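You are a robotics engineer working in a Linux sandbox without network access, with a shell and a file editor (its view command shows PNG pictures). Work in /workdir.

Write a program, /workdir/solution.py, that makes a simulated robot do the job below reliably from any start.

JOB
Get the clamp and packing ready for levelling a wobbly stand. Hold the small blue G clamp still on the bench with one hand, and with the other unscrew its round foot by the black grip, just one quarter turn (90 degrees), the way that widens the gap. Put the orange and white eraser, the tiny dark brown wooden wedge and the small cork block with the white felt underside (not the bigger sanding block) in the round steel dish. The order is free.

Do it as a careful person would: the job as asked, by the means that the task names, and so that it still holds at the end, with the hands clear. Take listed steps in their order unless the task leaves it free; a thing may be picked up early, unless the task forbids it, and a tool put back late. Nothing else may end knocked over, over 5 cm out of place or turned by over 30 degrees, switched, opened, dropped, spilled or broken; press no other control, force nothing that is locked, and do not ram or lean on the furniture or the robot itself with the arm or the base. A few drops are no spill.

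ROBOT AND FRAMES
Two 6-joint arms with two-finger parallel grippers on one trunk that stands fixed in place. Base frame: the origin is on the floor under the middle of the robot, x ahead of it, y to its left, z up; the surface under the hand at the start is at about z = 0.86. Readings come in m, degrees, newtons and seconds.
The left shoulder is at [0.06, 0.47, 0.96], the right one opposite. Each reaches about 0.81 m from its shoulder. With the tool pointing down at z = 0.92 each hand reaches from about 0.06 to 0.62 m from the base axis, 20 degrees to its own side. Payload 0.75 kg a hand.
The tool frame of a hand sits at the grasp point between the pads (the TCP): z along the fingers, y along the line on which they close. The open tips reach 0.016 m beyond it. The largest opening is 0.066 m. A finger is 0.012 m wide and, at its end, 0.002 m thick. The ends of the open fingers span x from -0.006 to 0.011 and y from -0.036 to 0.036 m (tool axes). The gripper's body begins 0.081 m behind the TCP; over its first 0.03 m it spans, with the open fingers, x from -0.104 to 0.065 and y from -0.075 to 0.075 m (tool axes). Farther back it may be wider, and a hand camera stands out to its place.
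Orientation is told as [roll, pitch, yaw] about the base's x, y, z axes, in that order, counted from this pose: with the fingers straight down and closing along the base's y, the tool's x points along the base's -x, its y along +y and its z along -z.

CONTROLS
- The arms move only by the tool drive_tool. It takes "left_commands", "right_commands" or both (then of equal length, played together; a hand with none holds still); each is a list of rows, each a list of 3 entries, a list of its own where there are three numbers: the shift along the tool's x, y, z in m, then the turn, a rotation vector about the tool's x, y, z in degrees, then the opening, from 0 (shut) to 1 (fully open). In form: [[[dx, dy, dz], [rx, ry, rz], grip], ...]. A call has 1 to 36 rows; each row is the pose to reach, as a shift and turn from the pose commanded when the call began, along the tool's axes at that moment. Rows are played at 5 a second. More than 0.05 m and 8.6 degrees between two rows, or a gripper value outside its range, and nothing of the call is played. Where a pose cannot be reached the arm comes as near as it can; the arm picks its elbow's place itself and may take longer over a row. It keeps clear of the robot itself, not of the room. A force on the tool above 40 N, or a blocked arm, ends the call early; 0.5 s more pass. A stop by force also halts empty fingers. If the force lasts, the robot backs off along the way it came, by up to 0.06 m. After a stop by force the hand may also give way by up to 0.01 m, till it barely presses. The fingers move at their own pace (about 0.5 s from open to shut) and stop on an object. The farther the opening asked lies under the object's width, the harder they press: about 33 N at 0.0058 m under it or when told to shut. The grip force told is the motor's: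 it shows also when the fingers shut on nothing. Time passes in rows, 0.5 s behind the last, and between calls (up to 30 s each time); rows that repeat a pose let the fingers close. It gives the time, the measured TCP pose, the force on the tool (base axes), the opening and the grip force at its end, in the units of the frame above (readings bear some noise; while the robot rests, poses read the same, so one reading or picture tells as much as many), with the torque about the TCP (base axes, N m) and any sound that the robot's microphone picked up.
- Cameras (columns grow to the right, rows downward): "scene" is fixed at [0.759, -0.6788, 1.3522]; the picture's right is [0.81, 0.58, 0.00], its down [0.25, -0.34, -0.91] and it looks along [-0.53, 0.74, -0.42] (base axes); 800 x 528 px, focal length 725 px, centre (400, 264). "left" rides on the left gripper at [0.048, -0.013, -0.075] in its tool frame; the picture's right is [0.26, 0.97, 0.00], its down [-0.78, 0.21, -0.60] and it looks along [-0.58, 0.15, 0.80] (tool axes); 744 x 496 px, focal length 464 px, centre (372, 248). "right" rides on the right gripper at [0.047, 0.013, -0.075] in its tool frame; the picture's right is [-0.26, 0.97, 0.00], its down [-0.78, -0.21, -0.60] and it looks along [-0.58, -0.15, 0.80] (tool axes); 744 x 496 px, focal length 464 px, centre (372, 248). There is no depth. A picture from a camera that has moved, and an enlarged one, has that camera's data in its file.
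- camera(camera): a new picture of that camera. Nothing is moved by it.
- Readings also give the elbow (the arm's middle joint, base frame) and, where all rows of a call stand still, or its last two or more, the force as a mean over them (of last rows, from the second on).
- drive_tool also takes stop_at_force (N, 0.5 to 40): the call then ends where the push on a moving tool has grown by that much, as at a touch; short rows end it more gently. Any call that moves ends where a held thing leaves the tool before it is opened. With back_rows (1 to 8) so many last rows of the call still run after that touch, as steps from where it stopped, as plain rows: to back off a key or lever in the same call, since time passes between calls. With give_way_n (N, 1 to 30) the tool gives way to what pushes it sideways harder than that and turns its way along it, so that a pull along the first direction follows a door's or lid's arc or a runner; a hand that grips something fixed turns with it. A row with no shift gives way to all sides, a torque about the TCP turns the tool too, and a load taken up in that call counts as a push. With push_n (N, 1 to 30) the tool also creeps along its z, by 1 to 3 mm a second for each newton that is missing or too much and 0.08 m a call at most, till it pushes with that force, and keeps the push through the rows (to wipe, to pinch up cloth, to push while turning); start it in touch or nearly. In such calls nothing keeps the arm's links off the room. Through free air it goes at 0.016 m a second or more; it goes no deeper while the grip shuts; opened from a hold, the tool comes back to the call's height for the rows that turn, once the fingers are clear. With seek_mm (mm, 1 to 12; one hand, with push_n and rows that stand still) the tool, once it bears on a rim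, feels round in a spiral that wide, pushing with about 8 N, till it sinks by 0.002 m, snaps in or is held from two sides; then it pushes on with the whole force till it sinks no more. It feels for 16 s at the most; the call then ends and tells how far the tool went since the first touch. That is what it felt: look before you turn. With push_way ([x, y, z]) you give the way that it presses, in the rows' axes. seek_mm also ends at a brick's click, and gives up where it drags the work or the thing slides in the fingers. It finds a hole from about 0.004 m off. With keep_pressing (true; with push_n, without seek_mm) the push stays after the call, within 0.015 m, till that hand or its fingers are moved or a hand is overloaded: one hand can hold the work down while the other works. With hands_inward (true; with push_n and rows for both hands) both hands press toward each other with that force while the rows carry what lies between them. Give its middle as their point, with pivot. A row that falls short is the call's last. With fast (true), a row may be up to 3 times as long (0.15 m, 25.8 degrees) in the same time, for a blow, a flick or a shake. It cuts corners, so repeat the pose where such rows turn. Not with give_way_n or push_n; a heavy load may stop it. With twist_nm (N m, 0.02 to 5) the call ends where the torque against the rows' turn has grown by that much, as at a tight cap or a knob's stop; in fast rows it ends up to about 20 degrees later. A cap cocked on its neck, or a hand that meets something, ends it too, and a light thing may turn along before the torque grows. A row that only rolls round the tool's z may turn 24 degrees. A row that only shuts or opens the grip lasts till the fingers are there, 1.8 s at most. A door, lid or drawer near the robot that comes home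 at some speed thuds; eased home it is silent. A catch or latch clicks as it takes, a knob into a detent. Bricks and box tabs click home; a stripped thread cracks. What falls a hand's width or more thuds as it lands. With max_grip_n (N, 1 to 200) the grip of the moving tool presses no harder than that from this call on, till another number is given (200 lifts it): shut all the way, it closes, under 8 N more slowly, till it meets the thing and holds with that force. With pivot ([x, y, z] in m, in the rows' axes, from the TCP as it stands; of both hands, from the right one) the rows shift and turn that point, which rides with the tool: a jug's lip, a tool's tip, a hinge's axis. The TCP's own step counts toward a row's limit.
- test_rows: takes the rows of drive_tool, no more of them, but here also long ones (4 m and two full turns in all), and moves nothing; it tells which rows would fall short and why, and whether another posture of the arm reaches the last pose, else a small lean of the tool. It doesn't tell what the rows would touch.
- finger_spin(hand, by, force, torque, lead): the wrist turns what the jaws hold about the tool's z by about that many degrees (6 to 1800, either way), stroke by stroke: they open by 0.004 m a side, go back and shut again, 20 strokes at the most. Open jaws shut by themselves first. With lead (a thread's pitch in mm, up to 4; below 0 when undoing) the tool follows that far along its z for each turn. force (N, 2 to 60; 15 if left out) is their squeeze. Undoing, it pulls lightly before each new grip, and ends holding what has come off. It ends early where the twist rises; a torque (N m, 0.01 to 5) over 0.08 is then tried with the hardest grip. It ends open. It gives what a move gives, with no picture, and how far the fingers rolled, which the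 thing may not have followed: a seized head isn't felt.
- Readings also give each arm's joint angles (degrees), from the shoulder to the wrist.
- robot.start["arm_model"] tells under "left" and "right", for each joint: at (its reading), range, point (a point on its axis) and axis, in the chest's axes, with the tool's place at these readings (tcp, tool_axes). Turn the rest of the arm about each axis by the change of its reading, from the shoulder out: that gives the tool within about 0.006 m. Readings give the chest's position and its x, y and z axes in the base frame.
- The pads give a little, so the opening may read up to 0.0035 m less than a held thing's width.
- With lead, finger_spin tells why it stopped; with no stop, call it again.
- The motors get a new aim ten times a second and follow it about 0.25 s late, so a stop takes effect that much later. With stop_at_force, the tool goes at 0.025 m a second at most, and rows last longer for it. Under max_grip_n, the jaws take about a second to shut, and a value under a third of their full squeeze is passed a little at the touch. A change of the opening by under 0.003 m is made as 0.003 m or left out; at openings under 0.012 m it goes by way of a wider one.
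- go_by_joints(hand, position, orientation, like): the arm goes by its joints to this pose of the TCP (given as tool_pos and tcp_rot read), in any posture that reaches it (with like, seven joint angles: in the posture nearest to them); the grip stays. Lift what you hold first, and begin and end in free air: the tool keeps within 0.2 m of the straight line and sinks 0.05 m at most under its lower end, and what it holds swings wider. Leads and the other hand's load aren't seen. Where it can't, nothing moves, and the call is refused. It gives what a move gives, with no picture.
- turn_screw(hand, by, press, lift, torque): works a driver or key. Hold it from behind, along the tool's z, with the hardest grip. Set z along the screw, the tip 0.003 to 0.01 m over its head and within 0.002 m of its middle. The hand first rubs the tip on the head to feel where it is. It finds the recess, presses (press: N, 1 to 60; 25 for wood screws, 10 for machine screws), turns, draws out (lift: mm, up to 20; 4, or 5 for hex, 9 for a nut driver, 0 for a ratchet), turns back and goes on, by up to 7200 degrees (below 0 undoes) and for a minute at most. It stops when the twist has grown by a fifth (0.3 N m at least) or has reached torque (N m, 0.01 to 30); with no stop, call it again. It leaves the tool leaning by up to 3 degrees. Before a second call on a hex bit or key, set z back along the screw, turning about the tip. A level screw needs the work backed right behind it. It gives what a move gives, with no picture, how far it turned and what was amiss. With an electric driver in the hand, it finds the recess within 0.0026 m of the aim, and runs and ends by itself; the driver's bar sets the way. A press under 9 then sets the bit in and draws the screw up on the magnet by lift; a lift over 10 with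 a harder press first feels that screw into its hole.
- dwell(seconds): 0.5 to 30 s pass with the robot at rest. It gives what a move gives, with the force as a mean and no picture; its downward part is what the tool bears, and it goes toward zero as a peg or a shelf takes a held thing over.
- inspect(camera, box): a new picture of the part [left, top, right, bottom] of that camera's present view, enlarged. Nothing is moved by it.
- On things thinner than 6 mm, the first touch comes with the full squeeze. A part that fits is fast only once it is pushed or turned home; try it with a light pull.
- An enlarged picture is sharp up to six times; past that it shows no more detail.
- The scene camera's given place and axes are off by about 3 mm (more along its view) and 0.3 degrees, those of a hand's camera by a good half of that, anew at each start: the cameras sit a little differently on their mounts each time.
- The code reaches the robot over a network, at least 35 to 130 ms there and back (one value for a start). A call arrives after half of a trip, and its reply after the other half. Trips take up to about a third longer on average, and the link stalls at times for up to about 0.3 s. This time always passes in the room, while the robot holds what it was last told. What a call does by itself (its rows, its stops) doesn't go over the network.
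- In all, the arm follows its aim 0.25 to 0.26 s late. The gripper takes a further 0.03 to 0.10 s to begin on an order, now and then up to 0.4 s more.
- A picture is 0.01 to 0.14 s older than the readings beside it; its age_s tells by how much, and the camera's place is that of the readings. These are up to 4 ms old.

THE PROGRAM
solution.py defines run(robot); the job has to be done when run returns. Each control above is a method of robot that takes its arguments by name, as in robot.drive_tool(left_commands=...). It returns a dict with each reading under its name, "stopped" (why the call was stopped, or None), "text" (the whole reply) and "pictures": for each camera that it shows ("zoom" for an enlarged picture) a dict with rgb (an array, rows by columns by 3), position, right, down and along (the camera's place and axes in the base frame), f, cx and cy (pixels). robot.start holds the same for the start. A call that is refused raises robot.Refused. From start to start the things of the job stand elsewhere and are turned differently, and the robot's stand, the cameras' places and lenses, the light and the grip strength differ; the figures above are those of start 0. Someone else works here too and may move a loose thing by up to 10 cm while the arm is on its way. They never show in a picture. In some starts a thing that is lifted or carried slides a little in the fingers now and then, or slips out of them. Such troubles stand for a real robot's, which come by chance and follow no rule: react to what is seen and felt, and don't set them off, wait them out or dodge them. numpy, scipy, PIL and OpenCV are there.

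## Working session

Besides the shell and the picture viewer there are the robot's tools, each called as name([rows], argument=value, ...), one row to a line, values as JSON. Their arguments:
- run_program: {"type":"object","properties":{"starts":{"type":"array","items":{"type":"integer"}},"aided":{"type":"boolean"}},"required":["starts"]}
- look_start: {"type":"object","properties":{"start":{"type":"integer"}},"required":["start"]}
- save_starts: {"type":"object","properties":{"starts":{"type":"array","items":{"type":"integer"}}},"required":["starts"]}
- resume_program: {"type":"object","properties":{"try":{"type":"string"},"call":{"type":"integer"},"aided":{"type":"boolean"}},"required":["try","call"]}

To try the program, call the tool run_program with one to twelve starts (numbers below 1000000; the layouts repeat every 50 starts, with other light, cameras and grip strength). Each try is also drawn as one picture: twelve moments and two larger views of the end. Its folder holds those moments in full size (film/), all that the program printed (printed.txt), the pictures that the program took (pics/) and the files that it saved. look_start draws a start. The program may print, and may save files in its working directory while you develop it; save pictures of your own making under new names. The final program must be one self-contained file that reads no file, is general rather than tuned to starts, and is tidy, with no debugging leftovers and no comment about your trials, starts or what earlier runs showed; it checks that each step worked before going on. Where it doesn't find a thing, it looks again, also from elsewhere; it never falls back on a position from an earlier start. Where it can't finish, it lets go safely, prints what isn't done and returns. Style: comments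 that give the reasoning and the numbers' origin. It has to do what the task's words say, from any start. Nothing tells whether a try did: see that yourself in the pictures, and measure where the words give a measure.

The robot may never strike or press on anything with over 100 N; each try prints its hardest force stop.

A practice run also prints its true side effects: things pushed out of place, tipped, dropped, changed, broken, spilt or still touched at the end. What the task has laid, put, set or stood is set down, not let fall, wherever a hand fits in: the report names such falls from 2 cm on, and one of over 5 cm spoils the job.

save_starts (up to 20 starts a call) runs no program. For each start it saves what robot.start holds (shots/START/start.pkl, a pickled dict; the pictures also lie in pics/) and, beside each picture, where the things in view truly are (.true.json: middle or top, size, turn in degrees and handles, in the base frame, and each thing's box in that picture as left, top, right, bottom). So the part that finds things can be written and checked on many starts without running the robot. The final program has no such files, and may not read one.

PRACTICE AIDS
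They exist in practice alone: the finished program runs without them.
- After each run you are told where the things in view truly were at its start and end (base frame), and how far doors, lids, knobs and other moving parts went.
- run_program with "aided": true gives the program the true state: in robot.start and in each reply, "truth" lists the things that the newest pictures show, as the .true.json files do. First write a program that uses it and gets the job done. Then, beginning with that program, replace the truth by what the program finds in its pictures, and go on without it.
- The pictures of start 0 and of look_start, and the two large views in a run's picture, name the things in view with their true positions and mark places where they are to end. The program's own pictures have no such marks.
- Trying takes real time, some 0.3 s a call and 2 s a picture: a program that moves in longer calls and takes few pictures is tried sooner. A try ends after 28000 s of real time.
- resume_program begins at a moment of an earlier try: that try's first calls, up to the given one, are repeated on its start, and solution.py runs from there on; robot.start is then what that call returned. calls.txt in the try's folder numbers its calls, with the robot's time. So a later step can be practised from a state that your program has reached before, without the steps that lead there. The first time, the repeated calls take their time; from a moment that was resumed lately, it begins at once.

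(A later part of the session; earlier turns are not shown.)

```bash
cd /workdir && wc -l src/*.py && cat src/00_head.py src/40_arm.py
```

```text
   10 src/00_head.py
   90 src/10_kin.py
  106 src/20_shapes.py
  188 src/30_vision.py
  143 src/35_search.py
  172 src/40_arm.py
  271 src/50_plan.py
  443 src/60_job.py
 1423 total
import collections
import contextlib
import itertools

import cv2
import numpy as np
from numpy.linalg import inv, norm
from scipy import ndimage
from scipy.spatial.transform import Rotation

# ------------------------------------------------------------------------- arms
OPEN = 0.066                             # the widest opening
TRAVEL_HEIGHT = BENCH + 0.10             # a TCP this high clears all that lies in the work area


class Trouble(Exception):
    """A step didn't work out; the job goes on with a fresh look."""


class Arm:
    """Moves a hand to true poses. Two things lie between a command and the hand: the joints lag
    behind the command, which the readings show, and the hand is off its readings (`error`),
    which only its camera shows."""

    def __init__(self, robot, name):
        self.robot, self.name, self.side = robot, name, 1 if name == "left" else -1
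        self.chain = Chain(robot.start["arm_model"][name], np.array(robot.start["chest position"]))
        self.note(robot.start)
        self.mount = inv(self.reading) @ camera_pose(robot.start["pictures"][name])
        self.error, self.opening, self.woods = np.eye(4), OPEN, []
        self.learned = np.zeros((2, 6))  # further lag of each joint, going down and going up
        self.aim = self.way = None       # the commanded pose; which way each joint went last
        self.stops = 0                   # calls in a row that were stopped

    def note(self, reply):
        axes = Rotation.from_euler("xyz", reply[self.name + "_tcp_rot"], degrees=True)
        self.reading = pose(reply[self.name + "_tool_pos"], axes.as_matrix() @ DOWN)
        self.gap = reply[self.name + "_finger_gap"]
        self.angles = reply[self.name + "_joint angles"]

    @property
    def tool(self):
        return self.reading @ self.error

    def covers(self):
        return finger_parts(self.gap) + HAND_BODY, self.tool

    def view(self, covers=()):
        picture = self.robot.camera(camera=self.name)["pictures"][self.name]
        self.reading = camera_pose(picture) @ inv(self.mount)
        covers = [(finger_parts(self.gap), self.tool), *covers]
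        return View(picture, self.woods, covers, self.tool, self.mount)

    def take_aim(self):
        """Rows count from the commanded pose, which isn't told, and which a stop changes.
        go_by_joints sets a known one: 15 mm up, as the arm sags about that much below it.
        If it is refused, that pose is still the best guess."""
        self.aim, self.way = shifted(self.reading, 0.015 * UP), np.zeros(6)
        angles = Rotation.from_matrix(self.aim[:3, :3] @ DOWN).as_euler("xyz", degrees=True)
        with contextlib.suppress(self.robot.Refused):
            self.note(self.robot.go_by_joints(hand=self.name, position=self.aim[:3, 3].tolist(),
                                              orientation=angles.tolist(), like=self.angles))

    def drive(self, steps):
        """One call: rows to these poses, counted from the commanded one. With the elbow bent by
        under 45 degrees, the joints' friction alone can read as 40 N and stop it. The answer is
        then False, and the move may be taken up again."""
        rows = [[step[:3, 3].tolist(), rotvec(step[:3, :3]).tolist(), self.opening / OPEN]
                for step in steps]
        reply = self.robot.drive_tool(**{self.name + "_commands": rows})
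        self.note(reply)
        why = reply["stopped"]
        self.stops = self.stops + 1 if why else 0
        if why:
            self.aim = None
            if "force" not in why or self.chain.inverse(self.reading)[2] > 45 or self.stops > 10:
                raise Trouble(f"the {self.name} arm was {why}")
        return not why

    def play(self, aims):
        for first in range(0, len(aims), 36):
            batch = np.array(aims[first:first + 36])
            if not self.drive(inv(self.aim) @ batch):
                return False
            self.aim = batch[-1]
        return True

    def lag(self, joints, way):
        """Degrees by which the command has to lead each joint: a part for weight and a part for
        friction, against the way it goes. Both were measured; the shoulder's grow with reach."""
        reach = norm((self.chain.forward(joints)[:3, 3] - self.chain.shoulder)[:2])
        weight = np.array([0, 3.35 * reach - 0.35, -0.31, 0, -0.1, 0])
        friction = np.array([0.16, 0.34 + 1.44 * reach, 0.34, 0.12, 0.19, 0.19])
        return weight + way * friction + np.abs(way) * self.learned[(way > 0) * 1, range(6)]

    def follow(self, tools, free=True):
        """Go through these true poses, one a row. In `free` air the hand has to arrive, and
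        what is left of the lag is learned for the next move."""
        fresh = self.aim is None
        if fresh:
            self.take_aim()
        at, aims, moved = self.chain.inverse(self.reading), [self.aim], np.zeros(6, bool)
        for joints in self.chain.inverse(np.asarray(tools) @ inv(self.error)):
            joints[2] = max(joints[2], 8)                # never a quite straight elbow
            moves = np.abs(joints - at) > (0.05, 0.05, 0.07, 0.15, 0.15, 0.3)    # about 0.5 mm
            self.way = np.where(moves, np.sign(joints - at), self.way)
            at, moved = np.where(moves, joints, at), moved | moves
            aim = self.chain.forward(at + self.lag(at, self.way))
            aims += list(line(aims[-1], aim, 0.049, 8.4))                # the longest row allowed
        done = self.play(aims[1:] + aims[-1:])
        short = apart(self.tool, tools[-1])[0]
        if not done:
            nearest = np.argmin([np.dot(apart(self.tool, tool), (1, 0.002)) for tool in tools])
            self.follow(tools[min(nearest + 1, len(tools) - 1):], free)
        elif free and short > 0.012 and not fresh:       # more than lag: the command has shifted
            self.aim = None
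            self.follow(tools[-1:])
        elif free and short > 0.025:
            raise Trouble(f"the {self.name} hand doesn't get to where it is sent")
        elif free:
            left = np.clip(at - self.chain.inverse(self.reading), -0.5, 0.5)
            self.learned[(self.way > 0) * 1, range(6)] += 0.8 * left * moved
            self.learned = np.clip(self.learned, -1, 1)

    def straight(self, tool, step=0.012, free=True):
        self.follow(line(self.tool, tool, step, 4), free)

    def settle(self, tool, tolerance=0.0015):
        """Take up what the last move left. That may be due to a touch, so it isn't kept."""
        learned = self.learned.copy()
        for _ in range(3):
            if apart(self.tool, tool)[0] > tolerance:
                self.follow([tool])
        self.learned = learned

    def swing(self, tool, step=0.03):
        """Go by the joints, which keeps the wrist within its range; rise early, sink late."""
        start, end = self.chain.inverse(self.reading), self.chain.inverse(tool @ inv(self.error))
        n = int(max(2, 1.4 * apart(self.tool, tool)[0] / step, np.abs(end - start).max() / 6))
        s = (1 - np.cos(np.pi * np.arange(1, n + 1) / n)) / 2        # a soft start and stop
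        tools = self.chain.forward(start + s[:, None] * (end - start)) @ self.error
        climb = tool[2, 3] - self.tool[2, 3]
        tools[:, 2, 3] = self.tool[2, 3] + climb * (1 - (1 - s) ** 2 if climb > 0 else s ** 2)
        self.follow(tools)

    def raised(self, tool, height):
        """The pose lifted to a height; where the arm is at full stretch, also drawn back."""
        inward = self.chain.shoulder - tool[:3, 3]
        inward = np.r_[inward[:2] / norm(inward[:2]), 0]
        backs = np.outer(np.arange(0, 0.08, 0.005), inward)
        ups = shifted(tool, max(height - tool[2, 3], 0) * UP + backs)
        bends = self.chain.inverse(ups @ inv(self.error))[:, 2]
        return ups[np.argmax(bends >= min(20, bends.max()))]

    def rise(self, height=TRAVEL_HEIGHT):
        if self.tool[2, 3] < height - 0.01:
            self.straight(self.raised(self.tool, height), 0.02)

    def grip(self, opening):
        self.opening = float(np.clip(opening, 0, OPEN))
        while not self.drive([np.eye(4)] * 3):
            pass

    def holds(self):
        """Whether something keeps the shut fingers apart; the thinnest thing is 12 mm."""
        return self.opening == 0 and self.gap > 0.004

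    def park(self):
        """High over its own side, out of the other arm's way."""
        self.rise()
        self.error = np.eye(4)
        home = pose([0.29, self.side * 0.40, BENCH + 0.22]) @ turn("z", -15 * self.side)
        if apart(self.tool, home @ pose(axes=DOWN))[0] > 0.03:
            self.swing(home @ pose(axes=DOWN))

    def heading(self, point):
        return np.degrees(np.arctan2(*(point - self.chain.shoulder)[1::-1]))

    def distance(self, point):
        return norm((point - self.chain.shoulder)[:2])
```

```bash
cd /workdir && cat src/60_job.py
```

```text
# -------------------------------------------------------------------------- job
SURE = 0.6                               # merit of a close sighting that can be acted on
CLEAR = 0.7                              # quality of a fit that no wrong one comes up to
CARRY_HEIGHT = BENCH + DISH_HEIGHT + 0.018      # of a carried thing's underside
RELEASE = 0.007                          # how much wider than a thing the fingers open to let go
QUARTER_TURN, STROKE = 90.0, 22.5        # the hand can't roll far so near the bench
SWERVES = (0, 25, -25)                   # after a miss the camera looks from another side,
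STEEPER = (0, 0, 15, 30)                 # and after more of them the hand comes in steeper
TRIES = 6                                # for each step of the job


def corrected(view, sighting):
    """Put a hand's view where a sighting says that it truly is."""
    tool = view.pivot @ sighting.error
    view.camera, view.pivot = tool @ inv(view.pivot) @ view.camera, tool


def as_seen(view, sighting):
    """A sighted thing's pose if the camera is right, so that all the error is the thing's."""
    return view.pivot @ inv(view.pivot @ sighting.error) @ sighting.pose


def station(tool, index=0):
    return tool @ pose(STATIONS[index] * BACK)


class Job:
    def __init__(self, robot):
        self.robot, self.woods = robot, []
        self.arms = self.left, self.right = Arm(robot, "left"), Arm(robot, "right")
        self.clamp, self.dish = Thing(CLAMP), Thing(DISH)
        # The low things go in first: the fingers that bring the block can then pass over them.
        self.packing = [Thing(ERASER), Thing(WEDGE), Thing(BLOCK)]
        self.busy = self.left            # the arm that is out over the bench
        self.tries = collections.Counter()
        self.misses = 0                  # looks that have failed in this step
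        self.way_back = None             # the hand's pose and error where its load was taken up
        self.first_angle, self.angle = None, 0.0         # of the grip about the screw
        self.turned = False

    def other(self, arm):
        return self.right if arm is self.left else self.left

    def nearer(self, thing):
        return min(self.arms, key=lambda arm: arm.distance(thing.middle))

    def obstacles(self, *but):
        return [thing for thing in [self.clamp, self.dish] + self.packing
                if thing.pose is not None and not thing.packed and thing not in but]

    def in_dish(self, spot):
        return self.dish.pose is not None and norm((spot - self.dish.middle)[:2]) < MOUTH_RADIUS

    def note(self, *a, **k):
        pass

    # ---- looking
    def scene_view(self):
        picture = self.robot.camera(camera="scene")["pictures"]["scene"]
        return View(picture, self.woods, [arm.covers() for arm in self.arms])

    def hand_view(self, arm):
        return arm.view([self.other(arm).covers()])

    def search_bench(self, view, thing, reach=np.inf):
        """Sightings within this reach of the camera. The dish's mirror images are left out."""
        return search(view, thing.shape, BENCH,
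                      lambda spot: (norm(spot - view.camera[:3, 3]) < reach
                                    and (thing is self.dish or not self.in_dish(spot))))

    def locate(self, view, thing, known=False):
        """A sighting near the camera: where the thing was or, failing that, elsewhere. One that
        is known to be there needs less proof: it may be half out of the picture, or in glare."""
        sighting = sight(view, thing.shape.parts, thing.pose)
        # The hand's error may have put the first guess too far off for that.
        for shift, reach in [(0, 0.028)] + [(shift, 0.016) for shift in ring(0.018, 0, 6)]:
            if sighting.quality < CLEAR:
                rival = sight(view, thing.shape.parts, shifted(thing.pose, shift), reach=reach)
                sighting = rival if merit(rival) > merit(sighting) + 0.05 else sighting
        good = merit(sighting) > SURE or known and sighting.quality > 0.4 and sighting.visible > 0.1
        if sighting.quality < CLEAR or not good:
            found = self.search_bench(view, thing, 0.4)
            if found and merit(found[0]) > max(SURE, merit(sighting) + 0.05):
                sighting, good = found[0], True
        if thing is self.dish:           # it is round: its heading tells nothing
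            sighting = sighting._replace(pose=pose(sighting.pose[:3, 3]))
        return sighting if good else None

    def hover(self, arm, point, distance=0.24):
        """Bring the hand's camera over a point, as steeply as the reach allows. The point then
        shows 7 degrees above the picture's middle, clear of the fingers."""
        axes = hand_axes(arm.heading(point) + SWERVES[self.misses % 3], 0, np.arange(-10, 46, 5.0))
        ahead = apply(arm.mount, distance * np.array([[0, -0.125, 1]]))[0]
        tools = shifted(axes, point - axes[:, :3, :3] @ ahead)
        tools[:, 2, 3] = np.maximum(tools[:, 2, 3], TRAVEL_HEIGHT)
        slack = arm.chain.slack(tools)
        if slack.max() < 0:
            return False
        self.other(arm).park()
        arm.rise()
        self.busy, arm.error, arm.opening = arm, np.eye(4), OPEN
        arm.swing(tools[np.argmax(slack >= min(8, slack.max()))])
        return True

    def look_over(self, arm, thing):
        """Look at a thing from above, and note its neighbours in the same picture. Returns the
        view, or None if the thing isn't there."""
        for _ in range(3):
            aimed = thing.middle
            if not self.hover(arm, aimed):
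                return None
            view = self.hand_view(arm)
            sighting = self.locate(view, thing)
            if sighting is None:
                return None
            thing.pose = sighting.pose
            if norm(thing.middle - aimed) < 0.04:
                break
        arm.error = sighting.error
        corrected(view, sighting)
        for neighbour in self.obstacles(thing):
            if norm(neighbour.middle - thing.middle) < 0.2:
                seen = sight(view, neighbour.shape.parts, neighbour.pose, view.spread / 4)
                if merit(seen) > SURE:
                    neighbour.pose = pose(seen.pose[:3, 3]) if neighbour is self.dish else seen.pose
        return view

    def glimpses(self, thing):
        """Poses worth a close look: from the scene camera, then from above the whole bench."""
        for arm in self.arms:
            arm.park()
        yield from (s.pose for s in self.search_bench(self.scene_view(), thing) if merit(s) > 0.3)
        for y, x in itertools.product((0.28, 0.0, -0.28), (0.55, 0.33)):
            arm = self.left if y >= 0 else self.right
            if self.hover(arm, np.array([x, y, BENCH]), 0.36):
                found = self.search_bench(self.hand_view(arm), thing)
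                yield from (s.pose for s in found if merit(s) > 0.5)

    def find(self, thing, arm=None):
        """Get a close view of a thing, where it was last seen or wherever it is now. Without
        an arm given, the nearer one looks. Returns the view."""
        known, tried = [] if thing.pose is None else [thing.pose], []
        for where in itertools.chain(known, self.glimpses(thing)):
            if sum(apart(where, there)[0] < 0.03 for there in tried) < 2:
                tried.append(where)
                thing.pose = where
                view = self.look_over(arm or self.nearer(thing), thing)
                if view is not None:
                    thing.due = False
                    return view
                self.misses += 1
        thing.pose, thing.due = None, True
        raise Trouble(f"the {thing.name} is nowhere to be seen")

    def align(self, arm, thing, again=False):
        """Correct the hand's error by a look at a thing. Returns the view. `again`: a look
        from close by has told most of the error already, and will do if this one is unclear."""
        view = self.hand_view(arm)
        view.spread *= 0.4 if again else 1.0
        sighting = self.locate(view, thing, known=True)
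        if sighting is None:
            if again and sight(view, thing.shape.parts, thing.pose).quality > 0.15:
                return view
            self.misses += 1
            raise Trouble(f"the {thing.name} is out of sight")
        shift, angle = apart(sighting.pose, thing.pose)
        if shift > 0.035 or angle > 15:  # more than the errors of two postures can explain
            thing.pose = sighting.pose
            raise Trouble(f"the {thing.name} has moved")
        # The rest is put down to the hand, so that the thing keeps its place among the others.
        change = thing.pose @ inv(as_seen(view, sighting))
        arm.error = inv(arm.reading) @ change @ arm.tool
        view.camera, view.pivot = change @ view.camera, change @ view.pivot
        return view

    # ---- taking and letting go
    def approach(self, arm, thing, tool, opening):
        """Come in to a grasp, looking again on the way."""
        arm.swing(station(tool))
        self.align(arm, thing)
        arm.grip(opening)
        arm.straight(station(tool, 1))
        self.align(arm, thing, again=True)
        arm.settle(station(tool, 1), 0.003)
        arm.straight(tool, 0.008, free=False)
        arm.settle(tool)

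    def withdraw(self, arm):
        """Let go, and leave by the way of the approach."""
        if arm.opening == 0:
            arm.grip(arm.gap + 0.002 + RELEASE)          # the pads give by 2 mm
        arm.straight(station(arm.tool))

    def recover(self):
        """After trouble: put a load back where it came from, and get both hands clear."""
        if self.way_back is not None and self.busy.holds():
            arm, (tool, error) = self.busy, self.way_back
            above = arm.raised(tool, tool[2, 3] + CARRY_HEIGHT - BENCH)
            arm.rise(above[2, 3] + 0.01)
            arm.error = error
            arm.swing(above, 0.02)
            arm.straight(tool, 0.008, free=False)
        self.way_back = None
        for arm in (self.right, self.left):
            if arm.tool[2, 3] < BENCH + DISH_HEIGHT:
                if not self.in_dish(arm.tool[:3, 3]):
                    self.withdraw(arm)
                elif arm.opening == 0:
                    arm.grip(arm.gap + RELEASE)
            arm.rise()

    # ---- packing
    def contents(self, view):
        """For each thing the merit of its best sighting in the dish, and its pose by that."""
        mouth = view.hull(DISH.parts[0], inv(view.camera) @ self.dish.pose).astype(np.int32)
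        view.covered |= cv2.fillConvexPoly(np.ones_like(view.covered), mouth, 0)
        view.spread /= 2                 # the dish has told where the camera is
        for thing in reversed(self.packing):             # the tall block may hide the others
            found = [(merit(s), s) for s in search(view, thing.shape, FLOOR, self.in_dish)]
            if thing.pose is not None and self.in_dish(thing.middle):
                stayed = sight(view, thing.shape.parts, thing.pose)
                found.append((1.2 * merit(stayed), stayed))      # the likelier of two alike
            score, best = max(found, key=lambda f: f[0], default=(0.0, None))
            where = None if best is None else as_seen(view, best)
            self.note("in dish", thing.name, merit=score, due=thing.due, at=where)
            if score > 0.4:
                view.cover(thing.shape.parts, where, 2)
            yield thing, score, where

    def check_dish(self):
        """Look into the dish and note what lies in it."""
        for thing, score, where in self.contents(self.find(self.dish, self.busy)):
            # What is due there may be half hidden or leaning; anything else needs good proof.
            thing.packed = score > (0.25 if thing.due else 0.7)
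            if thing.packed:
                thing.pose, thing.due = where, True
            elif thing.pose is not None and self.in_dish(thing.middle):
                thing.pose = None

    def dish_in_scene(self):
        """The dish's place across the scene camera's line of sight (m), which it tells far better
        than the distance; None if the hand hides the dish."""
        view = self.scene_view()
        found = [sight(view, DISH.parts, self.dish.pose)]
        if merit(found[0]) < SURE:
            found += self.search_bench(view, self.dish)
        best = max(found, key=merit)
        self.note("scene dish", merit=merit(best), visible=best.visible, at=best.pose)
        scale = norm(self.dish.middle - view.camera[:3, 3]) / view.f
        return scale * view.project(best.pose[:3, 3])[0] if merit(best) > 0.5 else None

    def in_hand(self, arm, thing, held):
        """The pose of a thing in the hand, where it may have slid from `held`."""
        view = self.hand_view(arm)
        if not arm.holds():
            raise Trouble(f"the {thing.name} has slipped out")
        # Between the pads it can only shift along the tool's x and z and turn about its y.
        sighting = sight(view, thing.shape.parts, arm.tool @ held,
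                         (0.005, 0.0015, 0.004, 0.04, 0.2, 0.05), [1e-4] * 3)
        seen = inv(arm.tool) @ as_seen(view, sighting)
        self.note("in hand", thing.name, merit=merit(sighting), visible=sighting.visible, change=np.round(apart(seen, held)[0]*1000,1), angle=apart(seen, held)[1])
        return seen if merit(sighting) > SURE else held

    def later_places(self, thing):
        """The ways to set down the other things that are still to come."""
        turns = []
        for later in self.obstacles(thing, self.clamp, self.dish):
            arm = self.nearer(later)
            grasp = plan_pick(arm, later, needed_lean(arm, self.dish.middle), [])
            if grasp.tool is not None:
                turns.append(self.places(arm, later, pinched(later, grasp.tool), grasp.width))
        return [places for places in turns if len(places.costs)]

    def places(self, arm, thing, held, width):
        beside = self.obstacles(self.dish, *self.packing)
        return places_in_dish(arm, thing.shape, held, width + RELEASE, self.dish, beside)

    def plan_place(self, arm, thing, held, width, later, near=None):
        """The hand's pose for setting a thing down, with room left for the later ones. If it
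        costs little, the pose is like `near`, for which the hand's error is known."""
        places = self.places(arm, thing, held, width)
        if not len(places.costs):
            raise Trouble(f"the dish is out of the {arm.name} arm's reach")
        if near is not None:
            places.costs[:] += [np.dot(apart(tool, near), (5, 0.01)) for tool in places.tools]
        (best, *_), cost = plan_packing([places] + later, [t for t in self.packing if t.packed])
        self.note("place", thing.name, cost=cost, lying=places.lying[best], dish=self.dish.pose)
        return places.tools[best]

    def pick(self, arm, thing, grasp):
        """Take a thing up to the carrying height. Returns its pose in the hand."""
        self.approach(arm, thing, grasp.tool, grasp.opening)
        arm.grip(0)
        # A wedge on its side is pinched where it is thinner than its full height.
        if not 0.35 * grasp.width < arm.gap < grasp.width + 0.004:
            raise Trouble(f"the fingers didn't shut squarely on the {thing.name}")
        self.way_back, held = (arm.tool, arm.error), pinched(thing, arm.tool)
        arm.straight(self.over(arm, thing, held, arm.tool))
        return self.in_hand(arm, thing, held)

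    def over(self, arm, thing, held, tool):
        """The pose straight above `tool` in which the held thing clears the dish's rim."""
        lowest = apply(tool @ held, thing.shape.corners)[:, 2].min()
        return arm.raised(tool, tool[2, 3] + CARRY_HEIGHT - lowest)

    def pack(self, thing):
        self.find(thing)
        arm, error_at_thing = self.busy, self.busy.error
        lean = needed_lean(arm, self.dish.middle) - STEEPER[self.misses % 4]
        grasp = plan_pick(arm, thing, lean, self.obstacles(thing))
        if grasp.tool is None:
            raise Trouble(f"the {thing.name} is out of reach")
        # A load hides the dish from the hand's camera. So the empty hand first measures its error
        # over the dish, and the scene camera tells whether the dish is moved after that.
        later = self.later_places(thing)
        tool = self.plan_place(arm, thing, pinched(thing, grasp.tool), grasp.width, later)
        arm.swing(overlook(arm, tool, self.dish))
        for inside, score, where in self.contents(self.align(arm, self.dish)):
            if inside.packed and score > SURE:
                inside.pose = where
        error_at_dish, before = arm.error, self.dish_in_scene()
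        arm.rise()

        arm.error = error_at_thing
        held = self.pick(arm, thing, grasp)
        arm.rise(self.over(arm, thing, held, arm.tool)[2, 3] + 0.005)
        arm.error = error_at_dish
        arm.swing(self.over(arm, thing, held, tool), 0.02)
        now = self.dish_in_scene()
        if before is not None and now is not None and norm(now - before) > 0.008:
            raise Trouble("the dish has moved")
        held = self.in_hand(arm, thing, held)
        tool = self.plan_place(arm, thing, held, grasp.width, later, tool)
        above = self.over(arm, thing, held, tool)
        arm.swing(above, 0.01)
        arm.straight(shifted(tool, -0.002 * UP), 0.008, free=False)     # 2 mm on, so it touches
        arm.settle(tool, 0.005)
        # If room is short, it may in the end lie on another thing (20 mm), but not on the rim (28).
        if arm.tool[2, 3] - tool[2, 3] > (0.010 if self.tries[thing] < 3 else 0.023):
            raise Trouble(f"the {thing.name} has met something on its way down")
        self.note("down", thing.name, at=arm.tool @ held)
        arm.grip(grasp.width + RELEASE)
        self.way_back, thing.due, thing.pose = None, True, laid_down(thing.shape, tool @ held)
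        arm.straight(above)

    # ---- the screw
    def hold_clamp(self):
        """Hold the clamp with the left hand. Returns the first stroke for the right."""
        arm, clamp = self.left, self.clamp
        self.find(clamp, arm)
        others = self.obstacles(clamp)
        strokes = [plan_stroke(self.right, clamp, angle, STROKE, others) for angle in (0, STROKE)]
        grasp = plan_hold(arm, clamp, others + [Thing(HAND, at) for s in strokes for at in s.sweep])
        if grasp.tool is None or not all(np.isfinite(s.cost) for s in strokes):
            raise Trouble("the clamp is out of reach")
        self.approach(arm, clamp, grasp.tool, grasp.opening)
        arm.grip(0)
        if abs(arm.gap - grasp.width) > 0.005:
            raise Trouble("the fingers didn't shut squarely on the clamp")
        arm.follow([shifted(arm.tool, -0.002 * UP)], free=False)        # bear lightly on it
        return strokes[0]

    def read_grip(self):
        """Correct the grip's angle, as it was reckoned from the strokes, by a look at it."""
        angle = grip_angle(self.align(self.right, self.clamp), self.clamp.pose, self.angle)
        self.note("grip", expected=self.angle, angle=angle)
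        if angle is not None:
            self.angle = angle

    def unscrew(self):
        """Turn the grip in strokes, like a person with finger and thumb."""
        arm, clamp = self.right, self.clamp
        stroke = self.hold_clamp()
        others = self.obstacles(clamp) + [Thing(HAND, self.left.tool)]
        arm.opening = OPEN
        arm.swing(arm.raised(station(stroke.sweep[0]), TRAVEL_HEIGHT + 0.03))
        arm.straight(station(stroke.sweep[0]))
        self.read_grip()
        if self.first_angle is None:
            self.first_angle = self.angle
        for _ in range(10):
            left = self.first_angle + QUARTER_TURN - self.angle
            if abs(left) < 3:
                self.turned = True
                break
            by = left / np.ceil(abs(left) / (STROKE + 3))
            stroke = plan_stroke(arm, clamp, self.angle, by, others)
            self.note("stroke", by=by, roll=stroke.roll, lean=stroke.lean, cost=stroke.cost)
            self.approach(arm, clamp, stroke.sweep[0], GRIP_WIDTH + 0.011)
            arm.grip(0)
            if abs(arm.gap - GRIP_WIDTH) > 0.004:
                raise Trouble("the fingers didn't shut squarely on the grip")
            self.angle += by / 2         # the best guess, should the stroke be cut short
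            arm.follow(on_grip(clamp, stroke.roll + np.linspace(0, by, 9)[1:], stroke.lean), False)
            self.angle += by / 2
            self.withdraw(arm)
            arm.grip(OPEN)
            self.read_grip()
        arm.park()
        self.withdraw(self.left)

    # ---- the whole
    def attempt(self, step, *things):
        """Do a step. After trouble, get the hands clear and return False."""
        steps = [lambda: step(*things)] + [self.recover] * 3
        for count, action in enumerate(steps):
            try:
                action()
                return count == 0
            except (Trouble, self.robot.Refused) as trouble:
                print(trouble)
        return False

    def run(self):
        view = View(self.robot.start["pictures"]["scene"], self.woods,
                    [arm.covers() for arm in self.arms])
        for thing in [self.dish, self.clamp] + self.packing:
            found = self.search_bench(view, thing)
            thing.pose = found[0].pose if found and merit(found[0]) > 0.3 else None
        tries = self.tries
        while True:
            while tries[self.dish] < TRIES and not self.attempt(self.check_dish):
                tries[self.dish] += 1
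            todo = [thing for thing in self.packing if not thing.packed]
            todo += [] if self.turned else [self.clamp]
            left = [thing for thing in todo if tries[thing] < TRIES
                    and (thing is self.clamp or tries[self.dish] < TRIES)]
            if not left:
                break
            # A step that has failed three times waits: another one may clear its way.
            thing = min(left, key=lambda t: tries[t] // 3)
            tries[thing] += 1
            if self.attempt(self.unscrew) if thing is self.clamp else self.attempt(self.pack, thing):
                self.misses = 0
        for arm in self.arms:
            self.attempt(arm.park)
        for thing in todo:
            print("Not done:", "the quarter turn" if thing is self.clamp
                  else f"the {thing.name} isn't seen in the dish")


def run(robot):
    Job(robot).run()
```

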